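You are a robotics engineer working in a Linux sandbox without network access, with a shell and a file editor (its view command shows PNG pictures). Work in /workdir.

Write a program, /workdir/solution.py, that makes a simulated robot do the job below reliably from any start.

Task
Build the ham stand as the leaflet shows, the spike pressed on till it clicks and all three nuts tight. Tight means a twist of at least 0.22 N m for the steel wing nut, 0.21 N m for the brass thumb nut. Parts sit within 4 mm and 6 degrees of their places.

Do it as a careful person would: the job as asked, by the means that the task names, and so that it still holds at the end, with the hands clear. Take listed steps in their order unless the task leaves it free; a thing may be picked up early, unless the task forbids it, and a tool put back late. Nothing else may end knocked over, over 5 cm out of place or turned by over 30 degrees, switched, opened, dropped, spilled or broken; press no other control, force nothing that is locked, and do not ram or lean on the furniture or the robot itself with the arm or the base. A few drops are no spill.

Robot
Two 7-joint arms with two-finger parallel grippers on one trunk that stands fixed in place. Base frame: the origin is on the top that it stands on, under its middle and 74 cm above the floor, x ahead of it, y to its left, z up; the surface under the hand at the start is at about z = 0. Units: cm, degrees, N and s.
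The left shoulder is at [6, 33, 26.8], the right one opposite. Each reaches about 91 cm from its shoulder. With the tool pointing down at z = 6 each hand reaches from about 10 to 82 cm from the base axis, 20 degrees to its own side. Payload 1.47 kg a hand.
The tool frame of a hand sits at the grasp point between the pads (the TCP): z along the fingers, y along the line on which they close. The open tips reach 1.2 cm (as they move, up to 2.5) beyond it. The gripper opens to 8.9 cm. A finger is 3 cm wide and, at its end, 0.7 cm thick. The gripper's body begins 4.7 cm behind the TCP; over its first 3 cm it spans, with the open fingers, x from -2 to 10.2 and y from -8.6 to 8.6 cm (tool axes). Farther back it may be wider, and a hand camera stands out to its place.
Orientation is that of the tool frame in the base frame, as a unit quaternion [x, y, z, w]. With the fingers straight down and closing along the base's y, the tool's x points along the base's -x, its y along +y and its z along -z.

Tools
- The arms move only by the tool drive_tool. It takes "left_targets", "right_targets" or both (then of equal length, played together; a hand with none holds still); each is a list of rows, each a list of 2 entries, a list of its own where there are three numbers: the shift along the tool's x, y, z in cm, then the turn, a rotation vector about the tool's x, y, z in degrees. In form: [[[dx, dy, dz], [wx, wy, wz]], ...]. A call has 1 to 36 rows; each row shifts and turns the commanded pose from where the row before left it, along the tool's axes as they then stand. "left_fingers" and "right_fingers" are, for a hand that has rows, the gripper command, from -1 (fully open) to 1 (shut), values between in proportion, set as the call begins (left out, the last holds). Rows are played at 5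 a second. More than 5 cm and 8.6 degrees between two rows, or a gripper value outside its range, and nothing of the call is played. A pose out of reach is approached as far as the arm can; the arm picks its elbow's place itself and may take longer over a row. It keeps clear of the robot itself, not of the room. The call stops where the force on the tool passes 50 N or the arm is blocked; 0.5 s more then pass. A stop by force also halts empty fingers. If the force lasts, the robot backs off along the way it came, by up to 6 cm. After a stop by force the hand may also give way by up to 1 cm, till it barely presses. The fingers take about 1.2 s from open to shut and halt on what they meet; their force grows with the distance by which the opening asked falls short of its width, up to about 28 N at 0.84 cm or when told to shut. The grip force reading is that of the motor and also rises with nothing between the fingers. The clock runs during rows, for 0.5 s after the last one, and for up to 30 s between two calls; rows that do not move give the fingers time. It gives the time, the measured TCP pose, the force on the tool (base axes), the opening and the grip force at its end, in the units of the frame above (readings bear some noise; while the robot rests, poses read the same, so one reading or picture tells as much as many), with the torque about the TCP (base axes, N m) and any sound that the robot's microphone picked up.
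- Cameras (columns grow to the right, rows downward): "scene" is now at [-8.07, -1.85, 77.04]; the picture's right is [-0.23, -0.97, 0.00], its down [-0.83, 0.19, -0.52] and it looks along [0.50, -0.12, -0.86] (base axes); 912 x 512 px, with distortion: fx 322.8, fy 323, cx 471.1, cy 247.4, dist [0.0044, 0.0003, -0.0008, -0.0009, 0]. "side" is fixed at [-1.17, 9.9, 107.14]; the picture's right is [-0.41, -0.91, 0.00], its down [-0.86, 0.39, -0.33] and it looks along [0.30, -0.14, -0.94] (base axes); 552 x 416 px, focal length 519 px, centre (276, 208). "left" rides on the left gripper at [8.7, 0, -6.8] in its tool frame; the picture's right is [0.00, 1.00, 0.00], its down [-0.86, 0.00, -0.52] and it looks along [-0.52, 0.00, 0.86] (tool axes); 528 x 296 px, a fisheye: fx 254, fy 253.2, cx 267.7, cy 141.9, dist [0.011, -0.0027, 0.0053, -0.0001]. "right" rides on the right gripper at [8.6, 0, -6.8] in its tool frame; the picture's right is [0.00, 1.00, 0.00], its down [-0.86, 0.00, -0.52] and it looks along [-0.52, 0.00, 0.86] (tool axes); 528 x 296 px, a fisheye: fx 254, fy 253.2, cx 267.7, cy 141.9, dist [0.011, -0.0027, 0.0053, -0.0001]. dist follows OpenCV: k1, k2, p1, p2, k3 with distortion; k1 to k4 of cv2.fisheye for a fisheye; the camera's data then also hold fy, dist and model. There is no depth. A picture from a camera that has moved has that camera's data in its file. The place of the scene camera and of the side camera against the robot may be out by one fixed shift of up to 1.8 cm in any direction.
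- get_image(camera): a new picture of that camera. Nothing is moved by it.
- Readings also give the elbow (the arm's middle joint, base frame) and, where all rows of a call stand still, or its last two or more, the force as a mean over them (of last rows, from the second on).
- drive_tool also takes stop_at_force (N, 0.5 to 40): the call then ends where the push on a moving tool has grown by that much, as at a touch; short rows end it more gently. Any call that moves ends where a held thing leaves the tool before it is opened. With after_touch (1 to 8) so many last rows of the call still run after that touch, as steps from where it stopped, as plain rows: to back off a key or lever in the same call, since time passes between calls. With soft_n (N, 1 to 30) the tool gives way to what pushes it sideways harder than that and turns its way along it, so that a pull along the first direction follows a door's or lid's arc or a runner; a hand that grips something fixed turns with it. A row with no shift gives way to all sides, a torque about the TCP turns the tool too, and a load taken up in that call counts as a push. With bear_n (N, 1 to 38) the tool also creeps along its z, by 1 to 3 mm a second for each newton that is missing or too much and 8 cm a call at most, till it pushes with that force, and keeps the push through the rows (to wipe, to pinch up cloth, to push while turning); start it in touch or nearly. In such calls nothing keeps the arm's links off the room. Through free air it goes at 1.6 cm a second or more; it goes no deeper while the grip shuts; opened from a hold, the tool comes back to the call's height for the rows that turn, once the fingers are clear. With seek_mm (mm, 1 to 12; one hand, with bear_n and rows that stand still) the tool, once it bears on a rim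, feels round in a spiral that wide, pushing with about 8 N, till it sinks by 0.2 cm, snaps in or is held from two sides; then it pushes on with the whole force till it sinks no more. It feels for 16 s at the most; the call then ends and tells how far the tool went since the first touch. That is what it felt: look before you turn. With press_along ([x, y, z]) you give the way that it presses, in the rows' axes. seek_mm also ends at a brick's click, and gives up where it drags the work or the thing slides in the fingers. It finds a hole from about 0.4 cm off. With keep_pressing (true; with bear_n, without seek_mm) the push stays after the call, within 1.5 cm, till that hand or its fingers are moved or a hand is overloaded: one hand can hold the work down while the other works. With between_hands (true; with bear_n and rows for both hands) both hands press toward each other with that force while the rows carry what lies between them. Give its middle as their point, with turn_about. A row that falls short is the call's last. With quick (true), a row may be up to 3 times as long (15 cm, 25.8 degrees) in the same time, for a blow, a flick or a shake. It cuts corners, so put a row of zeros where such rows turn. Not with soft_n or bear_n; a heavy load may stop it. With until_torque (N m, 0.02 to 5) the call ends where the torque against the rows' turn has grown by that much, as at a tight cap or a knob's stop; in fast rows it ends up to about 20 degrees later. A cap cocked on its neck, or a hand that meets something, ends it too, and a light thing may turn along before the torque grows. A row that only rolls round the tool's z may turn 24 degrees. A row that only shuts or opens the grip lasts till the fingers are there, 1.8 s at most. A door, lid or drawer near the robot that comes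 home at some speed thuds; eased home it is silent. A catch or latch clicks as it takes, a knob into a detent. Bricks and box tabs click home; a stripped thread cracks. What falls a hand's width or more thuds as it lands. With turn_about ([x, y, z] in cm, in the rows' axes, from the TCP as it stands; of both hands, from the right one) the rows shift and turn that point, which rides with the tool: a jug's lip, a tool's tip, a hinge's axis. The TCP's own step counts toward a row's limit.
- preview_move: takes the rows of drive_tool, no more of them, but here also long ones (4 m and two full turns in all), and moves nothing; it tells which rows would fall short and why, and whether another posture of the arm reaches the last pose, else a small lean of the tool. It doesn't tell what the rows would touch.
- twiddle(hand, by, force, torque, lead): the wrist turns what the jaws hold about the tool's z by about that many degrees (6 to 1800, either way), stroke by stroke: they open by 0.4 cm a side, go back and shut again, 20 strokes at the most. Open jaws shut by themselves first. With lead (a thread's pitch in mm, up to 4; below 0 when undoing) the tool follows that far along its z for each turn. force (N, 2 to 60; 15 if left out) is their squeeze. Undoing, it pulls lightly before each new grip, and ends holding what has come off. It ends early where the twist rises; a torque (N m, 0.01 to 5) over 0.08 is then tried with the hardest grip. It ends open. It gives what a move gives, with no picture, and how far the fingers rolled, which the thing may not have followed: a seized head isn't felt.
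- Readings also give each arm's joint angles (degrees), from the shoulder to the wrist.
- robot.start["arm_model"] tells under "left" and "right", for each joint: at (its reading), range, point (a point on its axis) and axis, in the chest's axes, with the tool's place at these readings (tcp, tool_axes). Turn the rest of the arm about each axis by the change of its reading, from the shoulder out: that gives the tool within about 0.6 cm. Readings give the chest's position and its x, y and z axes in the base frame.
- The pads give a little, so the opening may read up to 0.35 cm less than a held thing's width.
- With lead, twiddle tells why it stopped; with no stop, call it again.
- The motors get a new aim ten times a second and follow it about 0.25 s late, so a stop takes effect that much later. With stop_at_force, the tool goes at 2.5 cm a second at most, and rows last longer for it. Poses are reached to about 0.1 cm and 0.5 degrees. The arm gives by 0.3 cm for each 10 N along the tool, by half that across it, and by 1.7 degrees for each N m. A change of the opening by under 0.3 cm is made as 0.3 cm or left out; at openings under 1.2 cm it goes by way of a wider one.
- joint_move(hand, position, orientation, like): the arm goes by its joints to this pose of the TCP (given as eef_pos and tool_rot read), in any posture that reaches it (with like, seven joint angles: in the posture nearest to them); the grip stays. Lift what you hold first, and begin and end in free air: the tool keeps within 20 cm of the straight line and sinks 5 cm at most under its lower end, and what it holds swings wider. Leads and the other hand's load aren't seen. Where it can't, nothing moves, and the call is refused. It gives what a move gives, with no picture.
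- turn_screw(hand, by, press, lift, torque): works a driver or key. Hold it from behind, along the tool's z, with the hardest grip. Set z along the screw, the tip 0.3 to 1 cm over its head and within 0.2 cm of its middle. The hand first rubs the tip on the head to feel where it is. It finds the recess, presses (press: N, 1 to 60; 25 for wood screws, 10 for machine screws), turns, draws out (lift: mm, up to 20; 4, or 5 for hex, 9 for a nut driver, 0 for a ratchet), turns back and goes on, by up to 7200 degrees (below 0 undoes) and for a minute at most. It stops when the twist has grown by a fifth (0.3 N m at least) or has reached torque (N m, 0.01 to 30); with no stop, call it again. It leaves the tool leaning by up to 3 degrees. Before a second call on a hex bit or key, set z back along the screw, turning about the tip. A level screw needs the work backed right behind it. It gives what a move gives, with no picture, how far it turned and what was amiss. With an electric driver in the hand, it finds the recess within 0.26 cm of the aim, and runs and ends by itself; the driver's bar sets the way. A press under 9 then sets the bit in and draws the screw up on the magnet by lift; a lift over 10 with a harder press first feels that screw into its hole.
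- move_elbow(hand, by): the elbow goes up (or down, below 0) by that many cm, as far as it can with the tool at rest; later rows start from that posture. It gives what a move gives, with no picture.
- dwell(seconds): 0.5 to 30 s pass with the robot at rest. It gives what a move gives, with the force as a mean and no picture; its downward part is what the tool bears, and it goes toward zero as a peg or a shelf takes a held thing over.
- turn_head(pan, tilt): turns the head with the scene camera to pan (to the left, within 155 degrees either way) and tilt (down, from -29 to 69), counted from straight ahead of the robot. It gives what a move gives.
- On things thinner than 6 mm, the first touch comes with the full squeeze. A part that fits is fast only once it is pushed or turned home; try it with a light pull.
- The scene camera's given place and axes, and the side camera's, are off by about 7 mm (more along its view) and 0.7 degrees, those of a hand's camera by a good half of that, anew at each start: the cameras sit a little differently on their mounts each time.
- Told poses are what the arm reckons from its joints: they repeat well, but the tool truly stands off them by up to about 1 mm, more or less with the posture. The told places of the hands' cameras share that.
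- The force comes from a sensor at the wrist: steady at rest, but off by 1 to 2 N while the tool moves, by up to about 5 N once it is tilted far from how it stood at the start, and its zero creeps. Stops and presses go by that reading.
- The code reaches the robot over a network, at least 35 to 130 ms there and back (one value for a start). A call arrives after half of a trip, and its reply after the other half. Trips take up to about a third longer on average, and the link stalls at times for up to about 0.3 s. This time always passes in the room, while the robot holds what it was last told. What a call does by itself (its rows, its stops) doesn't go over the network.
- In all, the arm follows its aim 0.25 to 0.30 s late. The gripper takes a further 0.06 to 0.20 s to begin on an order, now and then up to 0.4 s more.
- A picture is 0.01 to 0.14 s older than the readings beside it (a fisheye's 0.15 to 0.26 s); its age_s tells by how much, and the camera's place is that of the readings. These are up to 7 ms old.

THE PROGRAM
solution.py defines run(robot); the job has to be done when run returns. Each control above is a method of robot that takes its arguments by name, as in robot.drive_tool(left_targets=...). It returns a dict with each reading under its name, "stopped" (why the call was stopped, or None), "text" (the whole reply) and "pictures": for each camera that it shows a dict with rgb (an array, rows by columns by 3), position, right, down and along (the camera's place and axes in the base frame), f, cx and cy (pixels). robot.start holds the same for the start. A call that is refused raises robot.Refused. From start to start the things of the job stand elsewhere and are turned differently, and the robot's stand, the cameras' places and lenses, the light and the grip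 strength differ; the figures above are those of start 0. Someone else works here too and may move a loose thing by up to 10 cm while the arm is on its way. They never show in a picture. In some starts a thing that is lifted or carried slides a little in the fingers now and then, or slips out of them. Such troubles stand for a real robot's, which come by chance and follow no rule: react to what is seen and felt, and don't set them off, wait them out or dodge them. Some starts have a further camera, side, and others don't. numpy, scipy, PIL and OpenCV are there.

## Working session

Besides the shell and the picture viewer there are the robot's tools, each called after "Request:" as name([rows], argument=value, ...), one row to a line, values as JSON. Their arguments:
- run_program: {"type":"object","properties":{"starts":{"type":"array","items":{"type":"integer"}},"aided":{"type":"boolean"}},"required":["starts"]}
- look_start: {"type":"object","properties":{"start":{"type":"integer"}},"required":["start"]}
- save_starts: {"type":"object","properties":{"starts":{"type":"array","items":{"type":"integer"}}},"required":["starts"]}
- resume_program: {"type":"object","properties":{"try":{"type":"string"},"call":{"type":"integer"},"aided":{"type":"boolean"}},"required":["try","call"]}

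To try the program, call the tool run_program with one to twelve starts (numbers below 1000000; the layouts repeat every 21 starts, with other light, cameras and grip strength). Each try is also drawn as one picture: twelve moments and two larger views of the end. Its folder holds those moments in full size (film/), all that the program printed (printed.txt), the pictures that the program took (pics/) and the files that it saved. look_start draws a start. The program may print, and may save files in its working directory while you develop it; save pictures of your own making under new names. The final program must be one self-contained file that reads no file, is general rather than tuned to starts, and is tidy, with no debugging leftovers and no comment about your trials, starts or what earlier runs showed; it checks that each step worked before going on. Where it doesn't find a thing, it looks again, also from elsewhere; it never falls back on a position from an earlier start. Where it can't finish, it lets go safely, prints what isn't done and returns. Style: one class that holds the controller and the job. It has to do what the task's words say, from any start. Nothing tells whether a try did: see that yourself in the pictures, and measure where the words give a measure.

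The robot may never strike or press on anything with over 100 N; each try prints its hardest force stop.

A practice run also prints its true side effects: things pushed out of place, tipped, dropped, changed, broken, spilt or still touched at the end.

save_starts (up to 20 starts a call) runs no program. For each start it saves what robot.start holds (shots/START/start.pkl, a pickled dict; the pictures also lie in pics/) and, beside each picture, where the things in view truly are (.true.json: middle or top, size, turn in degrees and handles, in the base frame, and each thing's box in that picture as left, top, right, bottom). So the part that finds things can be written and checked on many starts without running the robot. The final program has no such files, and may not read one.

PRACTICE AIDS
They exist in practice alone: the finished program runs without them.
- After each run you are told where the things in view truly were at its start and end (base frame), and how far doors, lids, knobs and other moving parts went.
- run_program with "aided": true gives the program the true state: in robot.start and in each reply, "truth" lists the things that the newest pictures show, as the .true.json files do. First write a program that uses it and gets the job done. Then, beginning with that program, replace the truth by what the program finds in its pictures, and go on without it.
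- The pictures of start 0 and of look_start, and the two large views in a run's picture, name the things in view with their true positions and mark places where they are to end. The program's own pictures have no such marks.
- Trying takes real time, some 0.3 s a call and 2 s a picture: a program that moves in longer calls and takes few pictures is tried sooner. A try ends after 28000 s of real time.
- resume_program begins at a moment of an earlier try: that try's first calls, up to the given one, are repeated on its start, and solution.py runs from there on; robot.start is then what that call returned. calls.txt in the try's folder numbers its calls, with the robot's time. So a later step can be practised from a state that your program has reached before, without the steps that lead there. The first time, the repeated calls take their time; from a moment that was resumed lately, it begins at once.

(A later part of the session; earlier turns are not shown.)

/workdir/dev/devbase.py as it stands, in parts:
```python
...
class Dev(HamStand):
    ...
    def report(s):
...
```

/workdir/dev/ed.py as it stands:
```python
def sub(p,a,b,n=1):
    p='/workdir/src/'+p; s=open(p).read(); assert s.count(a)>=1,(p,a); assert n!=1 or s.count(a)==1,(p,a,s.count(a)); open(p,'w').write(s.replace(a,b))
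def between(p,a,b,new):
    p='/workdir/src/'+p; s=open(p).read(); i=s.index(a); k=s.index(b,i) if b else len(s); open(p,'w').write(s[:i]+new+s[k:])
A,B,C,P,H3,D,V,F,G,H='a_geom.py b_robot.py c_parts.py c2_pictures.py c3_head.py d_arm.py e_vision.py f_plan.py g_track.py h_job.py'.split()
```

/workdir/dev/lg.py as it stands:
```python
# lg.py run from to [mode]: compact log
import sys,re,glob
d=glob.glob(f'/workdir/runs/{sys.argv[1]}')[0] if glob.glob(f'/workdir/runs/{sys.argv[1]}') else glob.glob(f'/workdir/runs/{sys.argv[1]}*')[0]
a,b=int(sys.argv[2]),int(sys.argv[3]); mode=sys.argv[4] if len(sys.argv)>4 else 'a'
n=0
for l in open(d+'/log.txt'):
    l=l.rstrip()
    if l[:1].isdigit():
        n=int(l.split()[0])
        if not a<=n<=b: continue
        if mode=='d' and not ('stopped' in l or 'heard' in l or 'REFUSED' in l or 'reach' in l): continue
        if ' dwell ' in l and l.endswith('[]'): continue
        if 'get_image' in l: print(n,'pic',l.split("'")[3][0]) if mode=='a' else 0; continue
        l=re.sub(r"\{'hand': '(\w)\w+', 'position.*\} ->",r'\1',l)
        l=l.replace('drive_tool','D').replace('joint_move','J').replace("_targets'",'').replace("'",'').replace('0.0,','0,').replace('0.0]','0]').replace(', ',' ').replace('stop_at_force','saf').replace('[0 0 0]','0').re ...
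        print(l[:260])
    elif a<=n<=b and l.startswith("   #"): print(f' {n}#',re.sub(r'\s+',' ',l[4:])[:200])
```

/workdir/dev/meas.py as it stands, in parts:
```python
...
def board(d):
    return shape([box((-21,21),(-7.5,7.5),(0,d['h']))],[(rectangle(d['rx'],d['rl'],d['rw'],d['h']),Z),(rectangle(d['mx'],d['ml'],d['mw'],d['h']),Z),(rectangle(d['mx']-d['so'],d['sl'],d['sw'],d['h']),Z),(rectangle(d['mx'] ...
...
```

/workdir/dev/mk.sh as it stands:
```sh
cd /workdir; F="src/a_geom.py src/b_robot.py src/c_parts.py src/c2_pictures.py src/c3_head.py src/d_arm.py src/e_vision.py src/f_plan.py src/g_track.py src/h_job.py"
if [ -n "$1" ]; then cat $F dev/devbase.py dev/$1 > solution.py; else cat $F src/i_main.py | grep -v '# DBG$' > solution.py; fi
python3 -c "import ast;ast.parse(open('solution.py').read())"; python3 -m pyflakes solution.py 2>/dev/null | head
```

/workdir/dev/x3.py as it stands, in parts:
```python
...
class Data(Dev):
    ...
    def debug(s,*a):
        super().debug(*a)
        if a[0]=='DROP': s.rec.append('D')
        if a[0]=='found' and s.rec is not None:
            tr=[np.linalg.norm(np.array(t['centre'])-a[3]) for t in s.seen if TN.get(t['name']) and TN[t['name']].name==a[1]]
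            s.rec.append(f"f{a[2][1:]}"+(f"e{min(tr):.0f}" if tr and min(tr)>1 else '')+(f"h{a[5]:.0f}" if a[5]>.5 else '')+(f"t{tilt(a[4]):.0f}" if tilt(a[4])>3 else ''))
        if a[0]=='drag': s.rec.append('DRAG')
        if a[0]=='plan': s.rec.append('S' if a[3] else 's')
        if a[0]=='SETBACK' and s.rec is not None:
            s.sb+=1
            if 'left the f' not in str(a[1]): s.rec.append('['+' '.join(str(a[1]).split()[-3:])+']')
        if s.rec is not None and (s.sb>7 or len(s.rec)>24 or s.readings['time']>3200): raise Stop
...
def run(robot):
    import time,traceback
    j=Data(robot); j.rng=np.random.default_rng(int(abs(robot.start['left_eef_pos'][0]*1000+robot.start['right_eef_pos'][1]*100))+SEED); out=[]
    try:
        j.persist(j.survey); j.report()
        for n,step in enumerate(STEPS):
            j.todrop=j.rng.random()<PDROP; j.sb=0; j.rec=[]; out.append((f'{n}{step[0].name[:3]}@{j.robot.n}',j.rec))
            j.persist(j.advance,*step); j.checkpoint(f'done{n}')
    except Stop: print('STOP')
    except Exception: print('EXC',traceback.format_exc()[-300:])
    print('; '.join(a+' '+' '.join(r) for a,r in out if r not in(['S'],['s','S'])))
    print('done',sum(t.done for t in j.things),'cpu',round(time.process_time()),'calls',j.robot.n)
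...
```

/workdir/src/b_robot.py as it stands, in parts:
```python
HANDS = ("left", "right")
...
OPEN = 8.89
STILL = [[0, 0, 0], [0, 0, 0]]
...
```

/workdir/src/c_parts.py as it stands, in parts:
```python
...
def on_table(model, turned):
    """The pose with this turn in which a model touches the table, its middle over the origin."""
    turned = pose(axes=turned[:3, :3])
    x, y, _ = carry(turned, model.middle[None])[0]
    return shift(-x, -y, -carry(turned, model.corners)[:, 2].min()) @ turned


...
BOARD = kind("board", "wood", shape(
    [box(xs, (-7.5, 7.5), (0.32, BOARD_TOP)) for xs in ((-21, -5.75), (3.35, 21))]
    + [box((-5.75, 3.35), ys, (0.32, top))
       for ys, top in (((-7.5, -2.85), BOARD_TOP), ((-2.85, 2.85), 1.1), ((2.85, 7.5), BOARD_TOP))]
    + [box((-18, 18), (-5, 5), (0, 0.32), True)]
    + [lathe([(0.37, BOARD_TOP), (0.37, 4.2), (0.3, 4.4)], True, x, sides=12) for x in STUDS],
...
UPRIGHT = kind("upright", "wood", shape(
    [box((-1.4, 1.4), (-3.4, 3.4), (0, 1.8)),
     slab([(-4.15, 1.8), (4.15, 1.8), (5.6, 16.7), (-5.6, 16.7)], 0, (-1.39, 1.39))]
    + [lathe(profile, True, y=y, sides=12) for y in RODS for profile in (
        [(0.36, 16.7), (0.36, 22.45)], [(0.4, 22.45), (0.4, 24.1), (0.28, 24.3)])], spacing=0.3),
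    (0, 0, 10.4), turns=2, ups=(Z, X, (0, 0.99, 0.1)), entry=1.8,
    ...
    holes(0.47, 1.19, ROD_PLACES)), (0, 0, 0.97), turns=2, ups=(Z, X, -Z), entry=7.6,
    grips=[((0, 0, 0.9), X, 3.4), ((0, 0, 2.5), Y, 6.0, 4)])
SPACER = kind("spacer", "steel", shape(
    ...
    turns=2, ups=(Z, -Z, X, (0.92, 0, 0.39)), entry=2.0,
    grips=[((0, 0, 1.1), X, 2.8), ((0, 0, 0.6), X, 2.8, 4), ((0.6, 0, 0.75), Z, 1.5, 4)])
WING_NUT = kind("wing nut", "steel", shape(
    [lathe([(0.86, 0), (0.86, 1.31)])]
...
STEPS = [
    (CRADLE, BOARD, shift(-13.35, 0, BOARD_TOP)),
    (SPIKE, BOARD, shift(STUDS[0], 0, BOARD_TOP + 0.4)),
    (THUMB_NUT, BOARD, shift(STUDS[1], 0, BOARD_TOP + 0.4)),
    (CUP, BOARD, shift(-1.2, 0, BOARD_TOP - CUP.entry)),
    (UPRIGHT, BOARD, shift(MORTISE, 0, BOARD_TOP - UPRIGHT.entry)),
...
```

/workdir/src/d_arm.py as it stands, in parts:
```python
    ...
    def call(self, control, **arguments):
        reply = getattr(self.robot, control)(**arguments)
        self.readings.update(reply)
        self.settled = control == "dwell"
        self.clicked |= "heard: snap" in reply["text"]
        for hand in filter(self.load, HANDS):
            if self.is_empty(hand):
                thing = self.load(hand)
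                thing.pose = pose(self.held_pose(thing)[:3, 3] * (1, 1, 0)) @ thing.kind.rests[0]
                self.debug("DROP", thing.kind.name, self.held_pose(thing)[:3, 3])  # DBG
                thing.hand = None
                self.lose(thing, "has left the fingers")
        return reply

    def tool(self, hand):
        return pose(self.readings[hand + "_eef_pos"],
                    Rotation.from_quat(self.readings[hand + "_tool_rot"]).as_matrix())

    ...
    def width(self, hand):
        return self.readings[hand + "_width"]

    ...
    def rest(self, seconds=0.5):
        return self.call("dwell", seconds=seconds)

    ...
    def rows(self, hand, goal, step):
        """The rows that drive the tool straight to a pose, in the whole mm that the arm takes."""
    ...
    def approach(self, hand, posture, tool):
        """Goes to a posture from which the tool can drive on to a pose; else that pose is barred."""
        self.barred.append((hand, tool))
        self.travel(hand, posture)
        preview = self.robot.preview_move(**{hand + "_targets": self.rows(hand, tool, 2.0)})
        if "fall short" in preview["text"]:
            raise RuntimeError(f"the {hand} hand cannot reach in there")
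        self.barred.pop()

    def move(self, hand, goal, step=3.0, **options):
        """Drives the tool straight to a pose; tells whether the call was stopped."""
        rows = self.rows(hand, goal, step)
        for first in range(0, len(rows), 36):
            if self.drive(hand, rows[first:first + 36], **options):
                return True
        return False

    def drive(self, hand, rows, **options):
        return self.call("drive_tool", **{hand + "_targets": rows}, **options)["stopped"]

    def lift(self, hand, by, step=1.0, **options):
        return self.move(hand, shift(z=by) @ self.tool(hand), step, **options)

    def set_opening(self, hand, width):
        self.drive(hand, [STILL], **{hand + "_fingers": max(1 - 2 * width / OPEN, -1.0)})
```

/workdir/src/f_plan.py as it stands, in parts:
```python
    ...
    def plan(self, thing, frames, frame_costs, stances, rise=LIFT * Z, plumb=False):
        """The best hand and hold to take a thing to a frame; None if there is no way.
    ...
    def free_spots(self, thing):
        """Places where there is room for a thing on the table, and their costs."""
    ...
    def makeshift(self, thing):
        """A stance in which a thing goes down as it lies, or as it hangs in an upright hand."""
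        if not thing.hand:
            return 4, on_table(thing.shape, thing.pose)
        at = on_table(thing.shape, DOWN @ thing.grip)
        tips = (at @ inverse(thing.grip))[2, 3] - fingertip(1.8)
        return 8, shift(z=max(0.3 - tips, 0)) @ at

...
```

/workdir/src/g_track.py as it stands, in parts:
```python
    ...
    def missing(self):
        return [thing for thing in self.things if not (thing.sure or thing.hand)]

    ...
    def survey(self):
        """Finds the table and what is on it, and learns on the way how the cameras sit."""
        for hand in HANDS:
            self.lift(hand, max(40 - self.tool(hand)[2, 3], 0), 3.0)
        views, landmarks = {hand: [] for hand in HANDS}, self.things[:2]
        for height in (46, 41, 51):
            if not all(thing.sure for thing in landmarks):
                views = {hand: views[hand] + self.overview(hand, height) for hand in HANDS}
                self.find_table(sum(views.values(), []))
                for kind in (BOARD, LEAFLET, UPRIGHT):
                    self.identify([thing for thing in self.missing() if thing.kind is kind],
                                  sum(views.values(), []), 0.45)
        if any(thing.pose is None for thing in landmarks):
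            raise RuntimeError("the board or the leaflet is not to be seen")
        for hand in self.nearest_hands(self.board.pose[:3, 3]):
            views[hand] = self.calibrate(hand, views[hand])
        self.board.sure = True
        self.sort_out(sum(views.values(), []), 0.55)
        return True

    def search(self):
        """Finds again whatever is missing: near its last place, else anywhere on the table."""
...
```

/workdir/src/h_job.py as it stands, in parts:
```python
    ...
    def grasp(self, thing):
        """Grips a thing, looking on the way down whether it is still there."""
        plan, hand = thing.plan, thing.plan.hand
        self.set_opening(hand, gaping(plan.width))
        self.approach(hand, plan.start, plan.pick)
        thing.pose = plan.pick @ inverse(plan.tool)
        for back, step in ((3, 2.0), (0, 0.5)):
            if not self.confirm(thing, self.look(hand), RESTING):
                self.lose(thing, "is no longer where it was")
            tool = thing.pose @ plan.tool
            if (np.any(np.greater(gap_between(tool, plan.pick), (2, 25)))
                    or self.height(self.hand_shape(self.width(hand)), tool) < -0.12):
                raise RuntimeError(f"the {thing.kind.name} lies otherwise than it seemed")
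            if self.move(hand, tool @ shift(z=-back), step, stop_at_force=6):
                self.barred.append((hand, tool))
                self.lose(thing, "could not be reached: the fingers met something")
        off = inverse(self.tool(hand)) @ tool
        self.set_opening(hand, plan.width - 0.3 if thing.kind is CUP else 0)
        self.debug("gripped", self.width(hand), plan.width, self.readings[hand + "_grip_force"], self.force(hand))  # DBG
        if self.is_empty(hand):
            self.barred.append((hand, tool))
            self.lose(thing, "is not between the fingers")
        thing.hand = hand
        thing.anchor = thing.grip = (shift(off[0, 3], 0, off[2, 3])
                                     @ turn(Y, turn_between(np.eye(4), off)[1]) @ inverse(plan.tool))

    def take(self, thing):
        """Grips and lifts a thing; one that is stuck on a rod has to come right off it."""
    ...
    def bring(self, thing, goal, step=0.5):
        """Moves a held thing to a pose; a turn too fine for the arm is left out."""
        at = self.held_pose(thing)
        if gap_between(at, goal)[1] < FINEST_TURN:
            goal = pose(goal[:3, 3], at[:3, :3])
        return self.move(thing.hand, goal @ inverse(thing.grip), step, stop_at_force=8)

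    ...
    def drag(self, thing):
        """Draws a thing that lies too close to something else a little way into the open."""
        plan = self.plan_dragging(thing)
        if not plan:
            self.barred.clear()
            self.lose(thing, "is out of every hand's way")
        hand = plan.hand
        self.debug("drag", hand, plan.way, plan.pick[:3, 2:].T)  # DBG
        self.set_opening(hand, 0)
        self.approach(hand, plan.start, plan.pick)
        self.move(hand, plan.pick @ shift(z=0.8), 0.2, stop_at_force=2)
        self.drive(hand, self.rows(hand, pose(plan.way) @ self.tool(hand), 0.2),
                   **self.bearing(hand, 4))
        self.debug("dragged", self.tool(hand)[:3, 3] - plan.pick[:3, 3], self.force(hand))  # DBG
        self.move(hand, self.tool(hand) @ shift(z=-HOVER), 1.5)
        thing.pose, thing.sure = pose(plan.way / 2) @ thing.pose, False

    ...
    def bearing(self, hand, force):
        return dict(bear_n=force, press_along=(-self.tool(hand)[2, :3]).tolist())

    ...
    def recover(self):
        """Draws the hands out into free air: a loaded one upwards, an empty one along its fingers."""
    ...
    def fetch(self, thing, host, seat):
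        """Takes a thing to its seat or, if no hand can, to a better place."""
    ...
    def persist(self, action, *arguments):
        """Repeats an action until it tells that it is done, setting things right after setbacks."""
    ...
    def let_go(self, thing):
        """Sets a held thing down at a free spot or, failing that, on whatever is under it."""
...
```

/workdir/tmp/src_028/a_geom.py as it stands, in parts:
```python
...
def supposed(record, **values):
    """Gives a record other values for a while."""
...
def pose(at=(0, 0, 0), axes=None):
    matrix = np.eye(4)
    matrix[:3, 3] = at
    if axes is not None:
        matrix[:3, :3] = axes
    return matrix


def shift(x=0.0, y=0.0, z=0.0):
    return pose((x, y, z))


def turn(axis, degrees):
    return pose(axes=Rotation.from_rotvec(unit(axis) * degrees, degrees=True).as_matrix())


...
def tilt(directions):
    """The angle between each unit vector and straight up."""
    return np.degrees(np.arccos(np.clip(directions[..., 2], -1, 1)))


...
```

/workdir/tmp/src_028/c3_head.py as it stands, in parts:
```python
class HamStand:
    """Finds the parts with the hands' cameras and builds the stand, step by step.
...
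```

View /workdir/tmp/a.png

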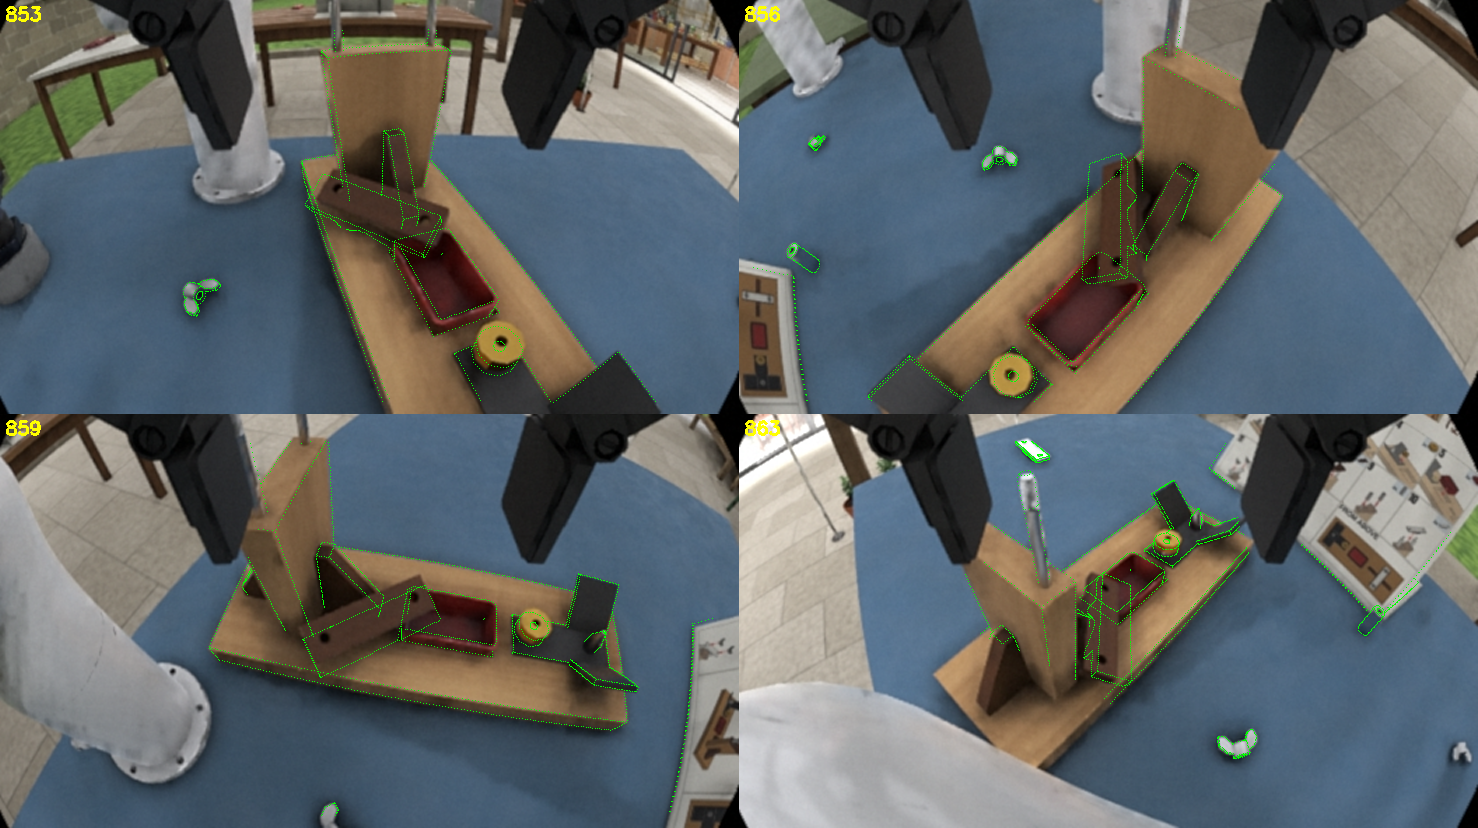

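```bash
cd /workdir/dev; python3 - <<'E'
from ed import *
sub(H,'''        self.move(hand, plan.pick @ shift(z=0.8), 0.2, stop_at_force=2)
        self.drive(hand, self.rows(hand, pose(plan.way) @ self.tool(hand), 0.2),
                   **self.bearing(hand, 4))
''','''        self.move(hand, plan.pick, 0.4, stop_at_force=4)
        self.drive(hand, [STILL] * 10 + self.rows(hand, pose(plan.way) @ self.tool(hand), 0.2),
                   **self.bearing(hand, 4))
''')
sub(C,'''grips=[((0, 0, 0.9), X, 3.4), ((0, 0, 2.5), Y, 6.0, 4)])''','''grips=[((0, 0, 0.9), X, 3.4), ((0, 0, 2.5), Y, 6.0, 4), ((0, 4.6, 0.6), X, 3.4, 7)])''')
sub(C,'''((0, 0, 0.6), X, 2.8, 4), ((0.6, 0, 0.75), Z, 1.5, 4)])''','''((0, 0, 0.6), X, 2.8, 4), ((0.6, 0, 0.75), Z, 1.5, 4),
           ((0, 4.4, 1.1), X, 2.8, 8)])''')
E
cat > x5.py <<'E'
# focused: drop parts at free spots, then bring them upright again
class Stop(Exception): pass
class Ready(Exception): pass
class Data(Dev):
    rec=None; sb=0
    def debug(s,*a):
        super().debug(*a)
        if s.rec is None: return
        if a[0]=='DROP': s.rec.append('D')
        if a[0]=='found': s.rec.append(f"f{a[2][1:]}"+(f"t{tilt(a[4]):.0f}" if tilt(a[4])>3 else '')+('r' if a[1]=='wing nut' and abs(a[4][1])>.2 else ''))
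        if a[0]=='drag': s.rec.append('DRAG')
        if a[0]=='plan': s.rec.append(f's{a[5]}>{a[7]:.0f}')
        if a[0]=='gripped' and abs(a[1]-a[2])>.15: s.rec.append(f'g{a[1]}')
        if a[0]=='erected': s.rec.append(f'E{a[1][0,2]:.2f}')
        if a[0]=='SETBACK':
            s.sb+=1
            if 'left the f' not in str(a[1]): s.rec.append('['+' '.join(str(a[1]).split()[-3:])+']')
        if s.sb>4 or len(s.rec)>14: raise Stop
    def again(s,thing,seat):
        s.search()
        if not (thing.sure or thing.hand): raise RuntimeError('not to be seen')
        if not thing.hand and tilt(thing.pose[:3,2])<3 and s.plan_seating(thing,seat): return True
        with supposed(s,plan_seating=lambda th,S:None if th.pose is not None else HamStand.plan_seating(s,th,S)): s.fetch(thing,None,seat)
    plan_seating=None
Data.plan_seating=HamStand.plan_seating
def run(robot):
    import time,traceback
    j=Data(robot); j.plan_seating=lambda th,S:HamStand.plan_seating(j,th,S); rng=np.random.default_rng(int(abs(robot.start['left_eef_pos'][0]*1000))); out=[]
    j.persist(j.survey); j.report(); U=next(t for t in j.things if t.kind is UPRIGHT); U0=j.board.pose@STEPS[4][2]
    for n in ORDER:
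        kind,hk,seat=STEPS[n]; th=j.things[2+n]; S=(j.board.pose if hk is BOARD else U0)@seat; j.rec=None; j.sb=0
        try:
            try:
                if j.missing(): j.search()
                spots,c=j.free_spots(th); fr=np.array([pose(p)@turn(Z,a) for p in spots for a in range(0,360,45)])
                if kind is UPRIGHT:
                    with supposed(th,pose=kind.rests[1]): spots,c=j.free_spots(th)
                    fr=np.array([pose(p)@turn(Z,a) for p in spots for a in range(0,360,45)]); st=[(0,shift(-9)@on_table(th.shape,turn(Y,25))@shift(0))]
                else: st=[j.makeshift(th)]
                th.plan=j.plan(th,fr,np.repeat(c,8)+rng.uniform(0,2,len(fr)),st); h=th.plan.hand
                j.take(th); j.approach(h,th.plan.end,th.plan.goal@th.plan.tool)
                if kind is UPRIGHT: j.bring(th,shift(z=.3)@th.plan.goal,1.0)
                j.rec=[]; out.append((f'{kind.name[:3]}@{j.robot.n}',j.rec))
                j.robot.drive_tool(**{h+'_targets':[STILL]*5,h+'_fingers':1-2*(j.width(h)+(5 if kind is UPRIGHT else .7))/OPEN})
                if kind is UPRIGHT: j.readings[h+'_grip_force']=0; th.hand=None; th.sure=False; th.pose=shift(*th.plan.frame[:2,3])@kind.rests[0]; j.lift(h,12); j.rest(2)
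                else: j.set_opening(h,0)
            except RuntimeError as e:
                if j.rec is None: j.rec=[]; out.append((f'{kind.name[:3]}@{j.robot.n} nat',j.rec))
                j.recover()
            j.persist(j.again,th,S); j.rec.append('OK')
        except Stop:
            j.rec=None
            for t in filter(None,map(j.load,HANDS)): j.let_go(t)
        except Exception: print('EXC',traceback.format_exc()[-300:]); j.rec=None
    print('; '.join(a+' '+' '.join(r) for a,r in out))
    print('cpu',round(time.process_time()),'calls',j.robot.n)
ORDER=(11,12,1,2,4)
E
bash mk.sh x5.py
```

```text
(no output)
```

Request:
run_program(starts=[0,3,5,8,12,17], aided=true)

```text
start 0: the program ran to its end; ended at 809 s after 548 calls; force stops 0; side effects: none; picture: runs/029_start0/film.png
truly, at the start (base frame, cm): ham stand board middle [27.6, -13.5, 2.2], turned -93.0 degrees; wooden upright middle [42.4, -47.9, 12.2], turned 22.0 degrees; dark brace middle [32.4, -40.3, 4.6], turned -115.0 degrees; steel spacer middle [43.2, -10.1, 2.2], turned -20.0 degrees; dark brace middle [26.6, -50.1, 4.6], turned -101.0 degrees; steel spacer middle [46.7, -19.5, 2.2], turned -93.0 degrees; hoof saddle middle [45.3, 12.4, 1.5], turned -90.0 degrees; clamp bar middle [49.0, 20.0, 0.8], turned 59.0 degrees; red drip cup middle [28.4, 39.4, 1.7], turned 144.0 degrees; black cradle middle [28.5, 15.1, 2.3], turned 90.0 degrees; steel wing nut middle [20.8, -39.6, 0.9], turned -94.0 degrees; steel wing nut middle [11.7, -24.1, 0.9], turned -103.0 degrees; brass thumb nut middle [17.1, 17.1, 0.9], turned -95.0 degrees; blunt spike middle [45.5, -3.5, 0.8], turned 79.0 degrees; leaflet middle [61.8, -14.9, 13.3], turned -98.0 degrees
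truly, at the end (base frame, cm): ham stand board middle [27.6, -13.5, 2.2], turned -93.0 degrees; wooden upright middle [44.3, -69.6, 12.2], turned -134.0 degrees; dark brace middle [32.4, -40.3, 4.6], turned -115.0 degrees; steel spacer middle [43.2, -10.1, 2.2], turned -20.0 degrees; dark brace middle [26.6, -50.1, 4.6], turned -101.0 degrees; steel spacer middle [46.7, -19.5, 2.2], turned -93.0 degrees; hoof saddle middle [45.3, 12.4, 1.5], turned -90.0 degrees; clamp bar middle [49.0, 20.0, 0.8], turned 59.0 degrees; red drip cup middle [28.4, 39.4, 1.7], turned 144.0 degrees; black cradle middle [28.5, 15.1, 2.3], turned 90.0 degrees; steel wing nut middle [42.1, -27.2, 1.2], turned -2.0 degrees; steel wing nut middle [38.0, 28.7, 1.2], turned 1.0 degrees; brass thumb nut middle [14.0, 11.9, 0.9], turned -13.0 degrees; blunt spike middle [58.1, 32.5, 1.6], turned 47.0 degrees
Setback: the brass thumb nut is no longer where it was.
win@94 D f.83t90r s4.09>25 OK; win@153 D f.81t90 s4.18>15 OK; spi@214 D f.72t90 s1.6>20 OK; bra@275 D f.53t42 f.55t90 f.55t42 s3.06>0 [where it was] f.54t42 f.55t42 f.75 OK; upr@513 f.85t90 s0.72>0 E1.00 OK
cpu 114 calls 548

start 3: the program ran to its end; ended at 778 s after 460 calls; force stops 0; side effects: none; picture: runs/029_start3/film.png
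truly, at the start (base frame, cm): ham stand board middle [21.3, 0.9, 2.2], turned -84.0 degrees; wooden upright middle [43.9, -30.3, 12.2], turned 30.0 degrees; dark brace middle [38.0, -16.6, 4.6], turned -74.0 degrees; steel spacer middle [10.5, -23.5, 2.2], turned 101.0 degrees; dark brace middle [34.1, -25.4, 4.6], turned -59.0 degrees; steel spacer middle [21.3, -26.0, 2.2], turned 64.0 degrees; hoof saddle middle [38.2, 3.2, 1.5], turned -156.0 degrees; clamp bar middle [42.8, 28.1, 0.8], turned -90.0 degrees; red drip cup middle [13.6, 47.9, 1.7], turned -90.0 degrees; black cradle middle [25.8, 34.4, 2.3], turned 94.0 degrees; steel wing nut middle [15.6, -36.7, 0.9], turned -148.0 degrees; steel wing nut middle [23.8, -50.2, 0.9], turned -8.0 degrees; brass thumb nut middle [25.8, 47.2, 0.9], turned -61.0 degrees; blunt spike middle [39.8, 41.0, 0.8], turned 31.0 degrees; leaflet middle [55.6, 3.4, 13.3], turned -95.0 degrees
truly, at the end (base frame, cm): ham stand board middle [21.3, 0.9, 2.2], turned -84.0 degrees; wooden upright middle [40.2, -45.8, 12.2], turned 44.0 degrees; dark brace middle [38.0, -16.6, 4.6], turned -74.0 degrees; steel spacer middle [10.5, -23.5, 2.2], turned 101.0 degrees; dark brace middle [34.1, -25.4, 4.6], turned -59.0 degrees; steel spacer middle [21.3, -26.0, 2.2], turned 64.0 degrees; hoof saddle middle [38.2, 3.2, 1.5], turned -156.0 degrees; clamp bar middle [42.8, 28.1, 0.8], turned -90.0 degrees; red drip cup middle [13.6, 47.9, 1.7], turned -90.0 degrees; black cradle middle [25.8, 34.4, 2.3], turned 94.0 degrees; steel wing nut middle [9.3, -42.9, 0.8], turned -124.0 degrees; steel wing nut middle [42.5, -55.6, 1.2], turned 135.0 degrees; brass thumb nut middle [37.7, 51.1, 0.9], turned -72.0 degrees; blunt spike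 middle [34.6, 20.1, 1.6], turned 125.0 degrees
Setback: the wing nut is no longer where it was.
win@94 D f.77t90r s4.09>25 OK; win@141 nat s3.64>90 [where it was] f.76t90r DRAG f.77t90r f.68 DRAG f.79t90r DRAG f.79t90r DRAG f.80t90r DRAG f.80t90r DRAG; spi@334 D f.75t90 s1.6>15 OK; bra@393 D f.80 OK; upr@427 f.86t90 s0.72>0 E1.00 OK
cpu 137 calls 460

start 5: the program ran to its end; ended at 1005 s after 628 calls; force stops 0; side effects: none; picture: runs/029_start5/film.png
truly, at the start (base frame, cm): ham stand board middle [26.6, -10.2, 2.2], turned -90.0 degrees; wooden upright middle [39.6, -44.3, 12.2], turned -6.0 degrees; dark brace middle [25.9, -40.5, 4.6], turned -100.0 degrees; steel spacer middle [39.1, -54.5, 2.2], turned -110.0 degrees; dark brace middle [34.5, -43.1, 4.6], turned -108.0 degrees; steel spacer middle [15.0, -11.2, 2.2], turned -150.0 degrees; hoof saddle middle [47.7, 12.5, 1.5], turned -88.0 degrees; clamp bar middle [41.5, 31.4, 0.8], turned 71.0 degrees; red drip cup middle [32.1, 41.3, 1.7], turned 95.0 degrees; black cradle middle [17.4, 21.1, 2.3], turned -170.0 degrees; steel wing nut middle [39.5, -20.1, 0.9], turned 31.0 degrees; steel wing nut middle [11.5, -49.6, 0.9], turned 163.0 degrees; brass thumb nut middle [22.0, 38.0, 0.9], turned 154.0 degrees; blunt spike middle [42.5, 22.4, 0.8], turned 103.0 degrees; leaflet middle [55.3, -15.1, 13.3], turned -93.0 degrees
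truly, at the end (base frame, cm): ham stand board middle [26.6, -10.2, 2.2], turned -90.0 degrees; wooden upright middle [13.6, -55.9, 1.4], turned 89.0 degrees; dark brace middle [25.9, -40.5, 4.6], turned -100.0 degrees; steel spacer middle [39.1, -54.5, 2.2], turned -110.0 degrees; dark brace middle [34.5, -43.1, 4.6], turned -108.0 degrees; steel spacer middle [15.0, -11.2, 2.2], turned -150.0 degrees; hoof saddle middle [47.7, 12.5, 1.5], turned -88.0 degrees; clamp bar middle [41.5, 31.4, 0.8], turned 71.0 degrees; red drip cup middle [32.1, 41.3, 1.7], turned 95.0 degrees; black cradle middle [17.4, 21.1, 2.3], turned -170.0 degrees; steel wing nut middle [57.8, -60.3, 1.2], turned 136.0 degrees; steel wing nut middle [57.4, 35.6, 1.2], turned -49.0 degrees; brass thumb nut middle [46.1, 47.7, 1.2], turned 88.0 degrees; blunt spike middle [34.4, 24.1, 1.6], turned 27.0 degrees
Setback: the wing nut could not be reached: the fingers met something.
Setback: the brass thumb nut has left the fingers.
win@78 nat s4.18>20 OK; win@119 D f.53t121 f.72t121 s4.18>90 s4.18>30 [fingers met something] f.81t90r s4.09>25 OK; spi@277 D f.83t90 s1.6>15 OK; bra@335 D f.84t180 s3.06>95 s3.06>20 D f.85t180 s3.06>95 s3.06>40 OK; upr@471 f.89t90 DRAG f.88t90 DRAG f.87t90 DRAG f.88t90 DRAG f.87t90 DRAG f.87t90 DRAG f.86t90 DRAG f.88t90
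cpu 167 calls 628

start 8: the program ran to its end; ended at 1302 s after 762 calls; force stops 0; side effects: ham upright is still touched; picture: runs/029_start8/film.png
truly, at the start (base frame, cm): ham stand board middle [35.9, 34.3, 2.2], turned 151.0 degrees; wooden upright middle [31.9, -0.8, 12.2], turned -27.0 degrees; dark brace middle [24.8, 5.2, 4.6], turned -169.0 degrees; steel spacer middle [0.4, -8.7, 2.2], turned -100.0 degrees; dark brace middle [11.7, 3.2, 4.6], turned -99.0 degrees; steel spacer middle [40.6, -0.3, 2.2], turned 99.0 degrees; hoof saddle middle [72.6, 30.5, 1.5], turned -138.0 degrees; clamp bar middle [73.5, 59.9, 0.8], turned -45.0 degrees; red drip cup middle [61.0, 43.5, 1.7], turned 31.0 degrees; black cradle middle [49.8, 51.5, 2.3], turned 121.0 degrees; steel wing nut middle [23.1, -14.9, 0.9], turned -92.0 degrees; steel wing nut middle [21.5, 19.1, 0.9], turned 112.0 degrees; brass thumb nut middle [84.9, 40.3, 0.9], turned -160.0 degrees; blunt spike middle [75.5, 39.4, 0.8], turned -85.0 degrees; leaflet middle [64.9, 2.2, 13.3], turned -140.0 degrees
truly, at the end (base frame, cm): ham stand board middle [35.9, 34.3, 2.2], turned 151.0 degrees; wooden upright middle [6.3, -6.6, 4.8], turned -42.0 degrees; dark brace middle [24.8, 5.2, 4.6], turned -169.0 degrees; steel spacer middle [-1.3, -11.4, 0.8], turned -33.0 degrees; dark brace middle [15.3, 25.6, 0.8], turned 75.0 degrees; steel spacer middle [40.6, -0.3, 2.2], turned 99.0 degrees; hoof saddle middle [72.6, 30.5, 1.5], turned -138.0 degrees; clamp bar middle [73.5, 59.9, 0.8], turned -45.0 degrees; red drip cup middle [61.0, 43.5, 1.7], turned 31.0 degrees; black cradle middle [49.8, 51.5, 2.3], turned 121.0 degrees; steel wing nut middle [37.1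, -20.1, 1.2], turned 91.0 degrees; steel wing nut middle [22.1, 19.8, 0.8], turned 90.0 degrees; brass thumb nut middle [41.9, 12.0, 0.9], turned 87.0 degrees; blunt spike middle [33.5, 60.3, 1.6], turned 161.0 degrees
Setback: the right arm finds no clear way.
Setback: the right arm finds no clear way.
Setback: the right arm finds no clear way.
Setback: the right arm finds no clear way.
Setback: the right arm finds no clear way.
Setback: the right arm finds no clear way.
Setback: the upright has left the fingers.
win@83 D f.58t121 f.63t121 f.74 s4.18>90 [no clear way] s4.18>95 [no clear way] s4.18>90 DRAG [no clear way] DRAG [no clear way] DRAG [no clear way]; win@237 nat s4.18>25 OK; spi@280 nat f.71t90 s1.6>20 OK; bra@340 D f.85t180 s3.06>100 s3.06>40 f.72t42 s3.06>0 OK; upr@468 nat f.56t84 f.83t84 f.84t90 s2.8>0 [no clear way] s2.8>5 D f.75t72 f.67t90 DRAG f.32t84 f.36t90 f.31t90 f.42t90 f.74t73
cpu 272 calls 762

start 12: the program ran to its end; ended at 727 s after 464 calls; force stops 0; side effects: none; picture: runs/029_start12/film.png
truly, at the start (base frame, cm): ham stand board middle [22.0, -4.2, 2.2], turned -76.0 degrees; wooden upright middle [38.7, -37.1, 12.2], turned 4.0 degrees; dark brace middle [22.7, -35.6, 4.6], turned -87.0 degrees; steel spacer middle [22.6, -30.3, 2.2], turned -90.0 degrees; dark brace middle [21.6, -46.3, 4.6], turned -72.0 degrees; steel spacer middle [28.7, -45.8, 2.2], turned -35.0 degrees; hoof saddle middle [42.9, 1.5, 1.5], turned -61.0 degrees; clamp bar middle [45.1, 49.2, 0.8], turned 159.0 degrees; red drip cup middle [40.2, 24.7, 1.7], turned 179.0 degrees; black cradle middle [22.2, 28.3, 2.3], turned 105.0 degrees; steel wing nut middle [38.4, -49.6, 0.9], turned -140.0 degrees; steel wing nut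 middle [42.0, -14.4, 0.9], turned 136.0 degrees; brass thumb nut middle [23.4, 47.4, 0.9], turned -130.0 degrees; blunt spike middle [36.9, 33.7, 0.8], turned 165.0 degrees; leaflet middle [63.5, -12.1, 13.3], turned -84.0 degrees
truly, at the end (base frame, cm): ham stand board middle [22.0, -4.2, 2.2], turned -76.0 degrees; wooden upright middle [55.3, -38.4, 12.2], turned -139.0 degrees; dark brace middle [22.7, -35.6, 4.6], turned -87.0 degrees; steel spacer middle [22.6, -30.3, 2.2], turned -90.0 degrees; dark brace middle [21.6, -46.3, 4.6], turned -72.0 degrees; steel spacer middle [28.7, -45.8, 2.2], turned -35.0 degrees; hoof saddle middle [42.9, 1.5, 1.5], turned -61.0 degrees; clamp bar middle [45.1, 49.2, 0.8], turned 159.0 degrees; red drip cup middle [40.2, 24.7, 1.7], turned 179.0 degrees; black cradle middle [22.2, 28.3, 2.3], turned 105.0 degrees; steel wing nut middle [57.5, 19.6, 1.2], turned -43.0 degrees; steel wing nut middle [57.9, -60.7, 1.2], turned 2.0 degrees; brass thumb nut middle [41.1, -11.9, 0.9], turned 51.0 degrees; blunt spike middle [45.8, 15.7, 1.6], turned 122.0 degrees; leaflet middle [63.5, -12.1, 13.3], turned -84.0 degrees
Setback: the wing nut lies otherwise than it seemed.
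win@90 D f.69t121 s4.18>90 s2.33>90 s2.33>90 [than it seemed] DRAG f.76t90r s4.09>25 OK; win@226 D f.76t90r s4.09>30 OK; spi@287 D f.76t111 s1.6>95 s1.6>20 OK; bra@368 D f.75t90 s3.06>40 OK; upr@432 f.86t90 s0.72>0 E1.00 OK
cpu 108 calls 464

start 17: the program ran to its end; ended at 1279 s after 751 calls; force stops 1, the hardest at 50 N; side effects: none; picture: runs/029_start17/film.png
truly, at the start (base frame, cm): ham stand board middle [38.2, 36.8, 2.2], turned 125.0 degrees; wooden upright middle [31.7, -0.8, 12.2], turned -30.0 degrees; dark brace middle [16.4, 4.3, 4.6], turned -141.0 degrees; steel spacer middle [9.4, 11.5, 2.2], turned -2.0 degrees; dark brace middle [23.8, 4.5, 4.6], turned -142.0 degrees; steel spacer middle [19.6, 35.0, 2.2], turned -150.0 degrees; hoof saddle middle [60.7, 39.8, 1.5], turned -121.0 degrees; clamp bar middle [79.5, 25.0, 0.8], turned 52.0 degrees; red drip cup middle [73.7, 41.3, 1.7], turned -95.0 degrees; black cradle middle [52.1, 61.4, 2.3], turned 150.0 degrees; steel wing nut middle [23.4, 15.8, 0.9], turned 29.0 degrees; steel wing nut middle [25.8, 24.0, 0.9], turned -90.0 degrees; brass thumb nut middle [67.7, 62.2, 0.9], turned -130.0 degrees; blunt spike middle [74.0, 53.6, 0.8], turned -51.0 degrees; leaflet middle [54.0, -5.1, 13.3], turned -142.0 degrees
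truly, at the end (base frame, cm): ham stand board middle [38.1, 36.8, 2.2], turned 125.0 degrees; wooden upright middle [31.7, -0.8, 12.2], turned -30.0 degrees; dark brace middle [16.4, 4.3, 4.6], turned -141.0 degrees; steel spacer middle [9.4, 11.5, 2.2], turned -2.0 degrees; dark brace middle [23.8, 4.5, 4.6], turned -142.0 degrees; steel spacer middle [19.6, 35.0, 2.2], turned -150.0 degrees; hoof saddle middle [60.7, 39.8, 1.5], turned -121.0 degrees; clamp bar middle [79.5, 25.0, 0.8], turned 52.0 degrees; red drip cup middle [73.7, 41.3, 1.7], turned -95.0 degrees; black cradle middle [52.1, 61.4, 2.3], turned 150.0 degrees; steel wing nut middle [26.4, -28.6, 1.2], turned 46.0 degrees; steel wing nut middle [56.4, 22.8, 1.2], turned 25.0 degrees; brass thumb nut middle [18.1, -12.2, 0.9], turned -129.0 degrees; blunt spike middle [37.6, 60.5, 1.6], turned 8.0 degrees; leaflet middle [54.0, -5.2, 13.3], turned -142.0 degrees
Setback: the wing nut has left the fingers.
Setback: the wing nut is out of every hand's way.
Setback: the wing nut lies otherwise than it seemed.
Setback: the brass thumb nut could not be reached: the fingers met something.
EXC ,np.repeat(c,8)+rng.uniform(0,2,len(fr)),st); h=th.plan.hand
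            ~~~~~~^^^^^^^^^^^^^^^^^^^^^^^^^^^^^^^^^^^^^^^^^^^^^^^^^^
  File "solution.py", line 1435, in plan
    frames[0] @ stance @ grip.tools[able], grip.width)
    ~~~~~~^^^
IndexError: index 0 is out of bounds for axis 0 with size 0

win@82 D f.77t121 s4.18>90 s3.64>90 DRAG f.75t90r DRAG f.72t90r s4.09>30 D f.66 DRAG f.55 f.71 [every hand's way]; win@372 D f.65t121 s4.18>90 s4.18>20 [than it seemed] DRAG f.73t90r s4.09>25 OK; spi@500 D f.77t90 f.72 s1.6>20 OK; bra@602 D f.82t180 s3.06>95 [fingers met something] f.83t180 s3.06>100 s3.06>40 f.76t42 s3.06>0 g3.28 OK
cpu 283 calls 751
```

```bash
cd /workdir/dev; grep -n -B1 -A3 'passed\|50 N' ../runs/029_start17/log.txt | cut -c1-260 | head; python3 lg.py 029_start8 160 215 d | cut -c1-170 | head -14; python3 lg.py 029_start3 170 215 d | cut -c1-200; python3 lg.py 029_start5 480 520 d | cut -c1-200
```

```text
746-   # confirm brass thumb nut 0.83 [0.81 1.  ] [-0.   -0.05 -0.  ] [-0.   -0.05  0.31]
747:629 t=1069.5 drive_tool {'left_targets': '6x[[0.0, 0.01, 0.5], [-0.0, 0.0, 0.0]]', 'stop_at_force': 6} -> [49.48, 44.75, 3.68] [-0.9, -1.5, -0.8] [0.11, -0.19, 0.2] 4.63 ['stops so far: 1, the hardest at 50 N', 'stopped in row 5 (left hand): the force on t
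748-   # SETBACK the brass thumb nut could not be reached: the fingers met something
749:630 t=1070.7 drive_tool {'left_targets': '1x[[0, 0, 0], [0, 0, 0]]', 'left_fingers': -0.40157480314960625} -> [49.47, 44.77, 3.67] [-0.8, -1.2, -0.7] [0.1, -0.18, 0.17] 6.24 ['stops so far: 1, the hardest at 50 N']
750:631 t=1072.5 drive_tool {'left_targets': '3x[[-0.01, -0.02, -1.0], [0.0, 0.0, 0.0]]', 'stop_at_force': 20} -> [47.07, 45.78, 5.21] [-0.7, -1.6, -1.0] [0.11, -0.21, 0.21] 6.24 ['stops so far: 1, the hardest at 50 N']
751:632 t=1074.2 drive_tool {'left_targets': '3x[[-0.01, -0.02, -1.0], [0.0, 0.0, 0.0]]', 'stop_at_force': 20} -> [44.7, 46.84, 6.67] [-0.3, -1.4, -0.8] [0.11, -0.16, 0.17] 6.24 ['stops so far: 1, the hardest at 50 N']
752:633 t=1076.0 drive_tool {'left_targets': '3x[[-0.01, -0.02, -1.0], [0.0, 0.0, 0.0]]', 'stop_at_force': 20} -> [42.19, 47.84, 8.19] [-0.8, -1.4, -1.0] [0.09, -0.21, 0.18] 6.24 ['stops so far: 1, the hardest at 50 N']
753:634 t=1077.8 drive_tool {'left_targets': '3x[[-0.01, -0.02, -1.0], [0.0, 0.0, 0.0]]', 'stop_at_force': 20} -> [39.84, 48.83, 9.71] [-0.7, -1.2, -1.0] [0.08, -0.19, 0.16] 6.24 ['stops so far: 1, the hardest at 50 N']
754:635 t=1079.1 drive_tool {'left_targets': '1x[[0, 0, 0], [0, 0, 0]]', 'left_fingers': -1.0} -> [39.85, 48.82, 9.7] [-0.6, -1.2, -0.9] [0.08, -0.18, 0.16] 8.84 ['stops so far: 1, the hardest at 50 N']
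755:636 t=1080.9 joint_move {'hand': 'left', 'position': [47.83, 39.71, 15.21], 'orientation': [0.84, -0.42, 0.24, 0.23], 'like': [-24.25, 1.7, -2.45, 133.4, 46.45, 60.45, -108.55]} -> [47.86, 39.71, 15.22] [-0.5, -1.1, 0.2] [0.16, -0.07, 0.04] 8.84 ['stops so
 199#  found spacer 0.74 [ 0.28 -8.74 2.2 ] [-0. -0. 1.] -0.0
 199#  plan wing nut right False 4.7 4.18 [18. 18.8 0.86] 90.0
 201#  NOROUTE right [73.18975552626779, 15.183992467509569, 0.0, 121.61140940466237, 0.05141815780160641, 41.85766193511725, -4.131514031025574]
 201#  SETBACK the right arm finds no clear way
 201#  plan wing nut right False 6.2 4.18 [22.84 20.84 0.97] 95.0
 203#  NOROUTE right [73.68362405161093, 7.193211071009728, 0.0, 142.42264566479807, 7.898791746083475, 9.158844893313926, -11.173278939869988]
 203#  SETBACK the right arm finds no clear way
 203#  plan wing nut left False 7.1 4.18 [23.2 20. 0.86] 90.0
207 t=None preview_move {left: 4x[[-0.01 0.02 1.75] [0 0 0]]} -> None None None None [every row is in reach]
 209#  confirm wing nut 0.88 [0. 0.] [-0. -0.02 -0. ] [-0.68 -0.08 -0.45]
 212#  confirm wing nut 0.83 [0. 0.] [ 0.01 -0.06 -0.01] [-0.08 -0.09 -0.09]
 214#  gripped 4.2 4.18 27.7 [-0.7 0.2 -0.2]
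 184#  gone spacer [0.31 0.02 0. 0. ] [0.82 0.77 0. 0. ]
 184#  found wing nut 0.77 [ 9.2 -43.44 0.86] [0.95 0.32 0. ] 0.0
 487#  found upright 0.89 [ 13.97 -56. 1.4 ] [ 1. 0. -0.] 0.0
 487#  drag right [-2.31 0.96 0. ] [[ 0. 0.5 -0.87]
490 t=None preview_move {right: 4x[[0 0 1.76] [0 0 0]]} -> None None None None [every row is in reach]
491 t=734.4 D {right: 18x[[0 0 0.39] [0 0 0]] saf: 4} -> [14.0 -55.78 5.49] [-0.2 1.5 1.3] [-0.15 -0.01 -0.02] 0.0 [stopped in row 18 (right hand): the force on the tool changed by as much as was aske
 492#  dragged [-2.29 0.68 0.58] [1.8 0.4 3.7]
 506#  found upright 0.88 [ 13.9 -55.95 1.4 ] [ 1. -0. -0.] 0.0
 506#  drag right [-2.31 0.96 0. ] [[ 0. 0.5 -0.87]
510 t=None preview_move {right: 4x[[-0.01 0 1.76] [0 0 -0]]} -> None None None None [every row is in reach]
511 t=777.8 D {right: 18x[[0 0 0.39] [0 0 -0]] saf: 4} -> [13.93 -55.7 5.48] [0 1.9 1.6] [-0.2 0.02 0] 0.0 [stopped in row 18 (right hand): the force on the tool changed by as much as was asked]
 512#  dragged [-2.26 0.66 0.57] [2.1 0.8 4. ]
```

```bash
cd /workdir/dev; python3 lg.py 029_start17 622 629 | cut -c1-300; python3 lg.py 029_start3 215 260 d | cut -c1-200; python3 ov.py a.png 2 1.4 - 1 029_start17 625 628; python3 ov.py b.png 2 1.4 - 1 029_start5 484 487;  python3 ov.py c.png 2 1.4 - 1 029_start8 196 199; python3 -c "
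import cv2,numpy as np
cv2.imwrite('../tmp/a.png',np.vstack([cv2.imread(f'../tmp/{c}.png') for c in 'abc']))"
```

```text
622 t=1063.4 J l [46.01 48.12 6.43] [-1.3 -1.7 -0.6] [0.12 -0.18 0.25] 4.63 []
623 t=None preview_move {left: 4x[[-0.02 0.02 1.72] [0 0 -0]]} -> None None None None [every row is in reach]
625 pic l
 625#  confirm brass thumb nut 0.84 [0.76 1. ] [-0.14 0.06 0.01] [ -0.03 -0.05 -13.86]
626 t=1066.8 D {left: 3x[[-0.01 0.34 1.32] [3.98 0.03 -2.31]] saf: 6} -> [48.16 45.31 4.42] [-0.5 -1.4 -1.1] [0.08 -0.21 0.18] 4.63 []
628 pic l
 628#  confirm brass thumb nut 0.83 [0.81 1. ] [-0. -0.05 -0. ] [-0. -0.05 0.31]
629 t=1069.5 D {left: 6x[[0 0.01 0.5] [0 0 0]] saf: 6} -> [49.48 44.75 3.68] [-0.9 -1.5 -0.8] [0.11 -0.19 0.2] 4.63 [stops so far: 1 the hardest at 50 N stopped in row 5 (left hand): the force on the tool passed its limit at 50 N (the readings are from after t
 629#  SETBACK the brass thumb nut could not be reached: the fingers met something
 231#  found spacer 0.68 [ 10.51 -23.49 2.2 ] [-0. -0. 1.] 0.0
 231#  drag right [ 0.96 -2.31 0. ] [[ 0. 0.71 -0.71]
237 t=None preview_move {right: 4x[[0.01 0 1.77] [0 0 0]]} -> None None None None [every row is in reach]
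238 t=396.3 D {right: 18x[[0 0 0.39] [0 0 0]] saf: 4} -> [9.51 -45.64 3.72] [-0.3 0.6 0.8] [-0.16 -0.02 -0.04] 0.0 [stopped in row 18 (right hand): the force on the tool changed by as much as was aske
 239#  dragged [ 1.06 -2.73 -0.45] [-0.5 1.1 0.7]
 253#  found wing nut 0.79 [ 9.29 -43.25 0.86] [0.95 0.32 0. ] 0.0
 253#  drag right [ 0.96 -2.31 0. ] [[ 0. 0.71 -0.71]
257 t=None preview_move {right: 4x[[-0.01 0 1.75] [0 0 0]]} -> None None None None [every row is in reach]
258 t=434.4 D {right: 18x[[0 0 0.39] [0 0 0]] saf: 4} -> [9.62 -45.49 3.74] [-0.9 0.5 0.3] [-0.09 -0.08 -0.1] 0.0 [stopped in row 18 (right hand): the force on the tool changed by as much as was asked
 259#  dragged [ 0.96 -2.63 -0.63] [-2.2 3. 5.3]Traceback (most recent call last):
  File "/workdir/dev/ov.py", line 26, in <module>
    j,v=load(d,n); im=draw(j,v,sc,on=on=='1')
        ~~~~^^^^^
  File "/workdir/dev/ov.py", line 4, in load
    p,rd,st=pickle.load(open(f'{d}/v{int(n):04d}.pkl','rb'))
                        ~~~~^^^^^^^^^^^^^^^^^^^^^^^^^^^^^^^
FileNotFoundError: [Errno 2] No such file or directory: '/workdir/runs/029_start8/v0196.pkl'
Traceback (most recent call last):
  File "<string>", line 3, in <module>
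    cv2.imwrite('../tmp/a.png',np.vstack([cv2.imread(f'../tmp/{c}.png') for c in 'abc']))
                               ~~~~~~~~~^^^^^^^^^^^^^^^^^^^^^^^^^^^^^^^^^^^^^^^^^^^^^^^^
ValueError: all the input array dimensions except for the concatenation axis must match exactly, but along dimension 1, the array at index 0 has size 1478 and the array at index 2 has size 1200
```

```bash
cd /workdir/dev; python3 ov.py c.png 2 1.4 - 1 029_start8 $(ls ../runs/029_start8/v01[89]* | sed 's/.*v0*//; s/.pkl//' | tail -2); python3 -c "
import cv2,numpy as np
cv2.imwrite('../tmp/d.png',np.vstack([cv2.imread(f'../tmp/{c}.png') for c in 'abc']))"
```

```text
(no output)
```

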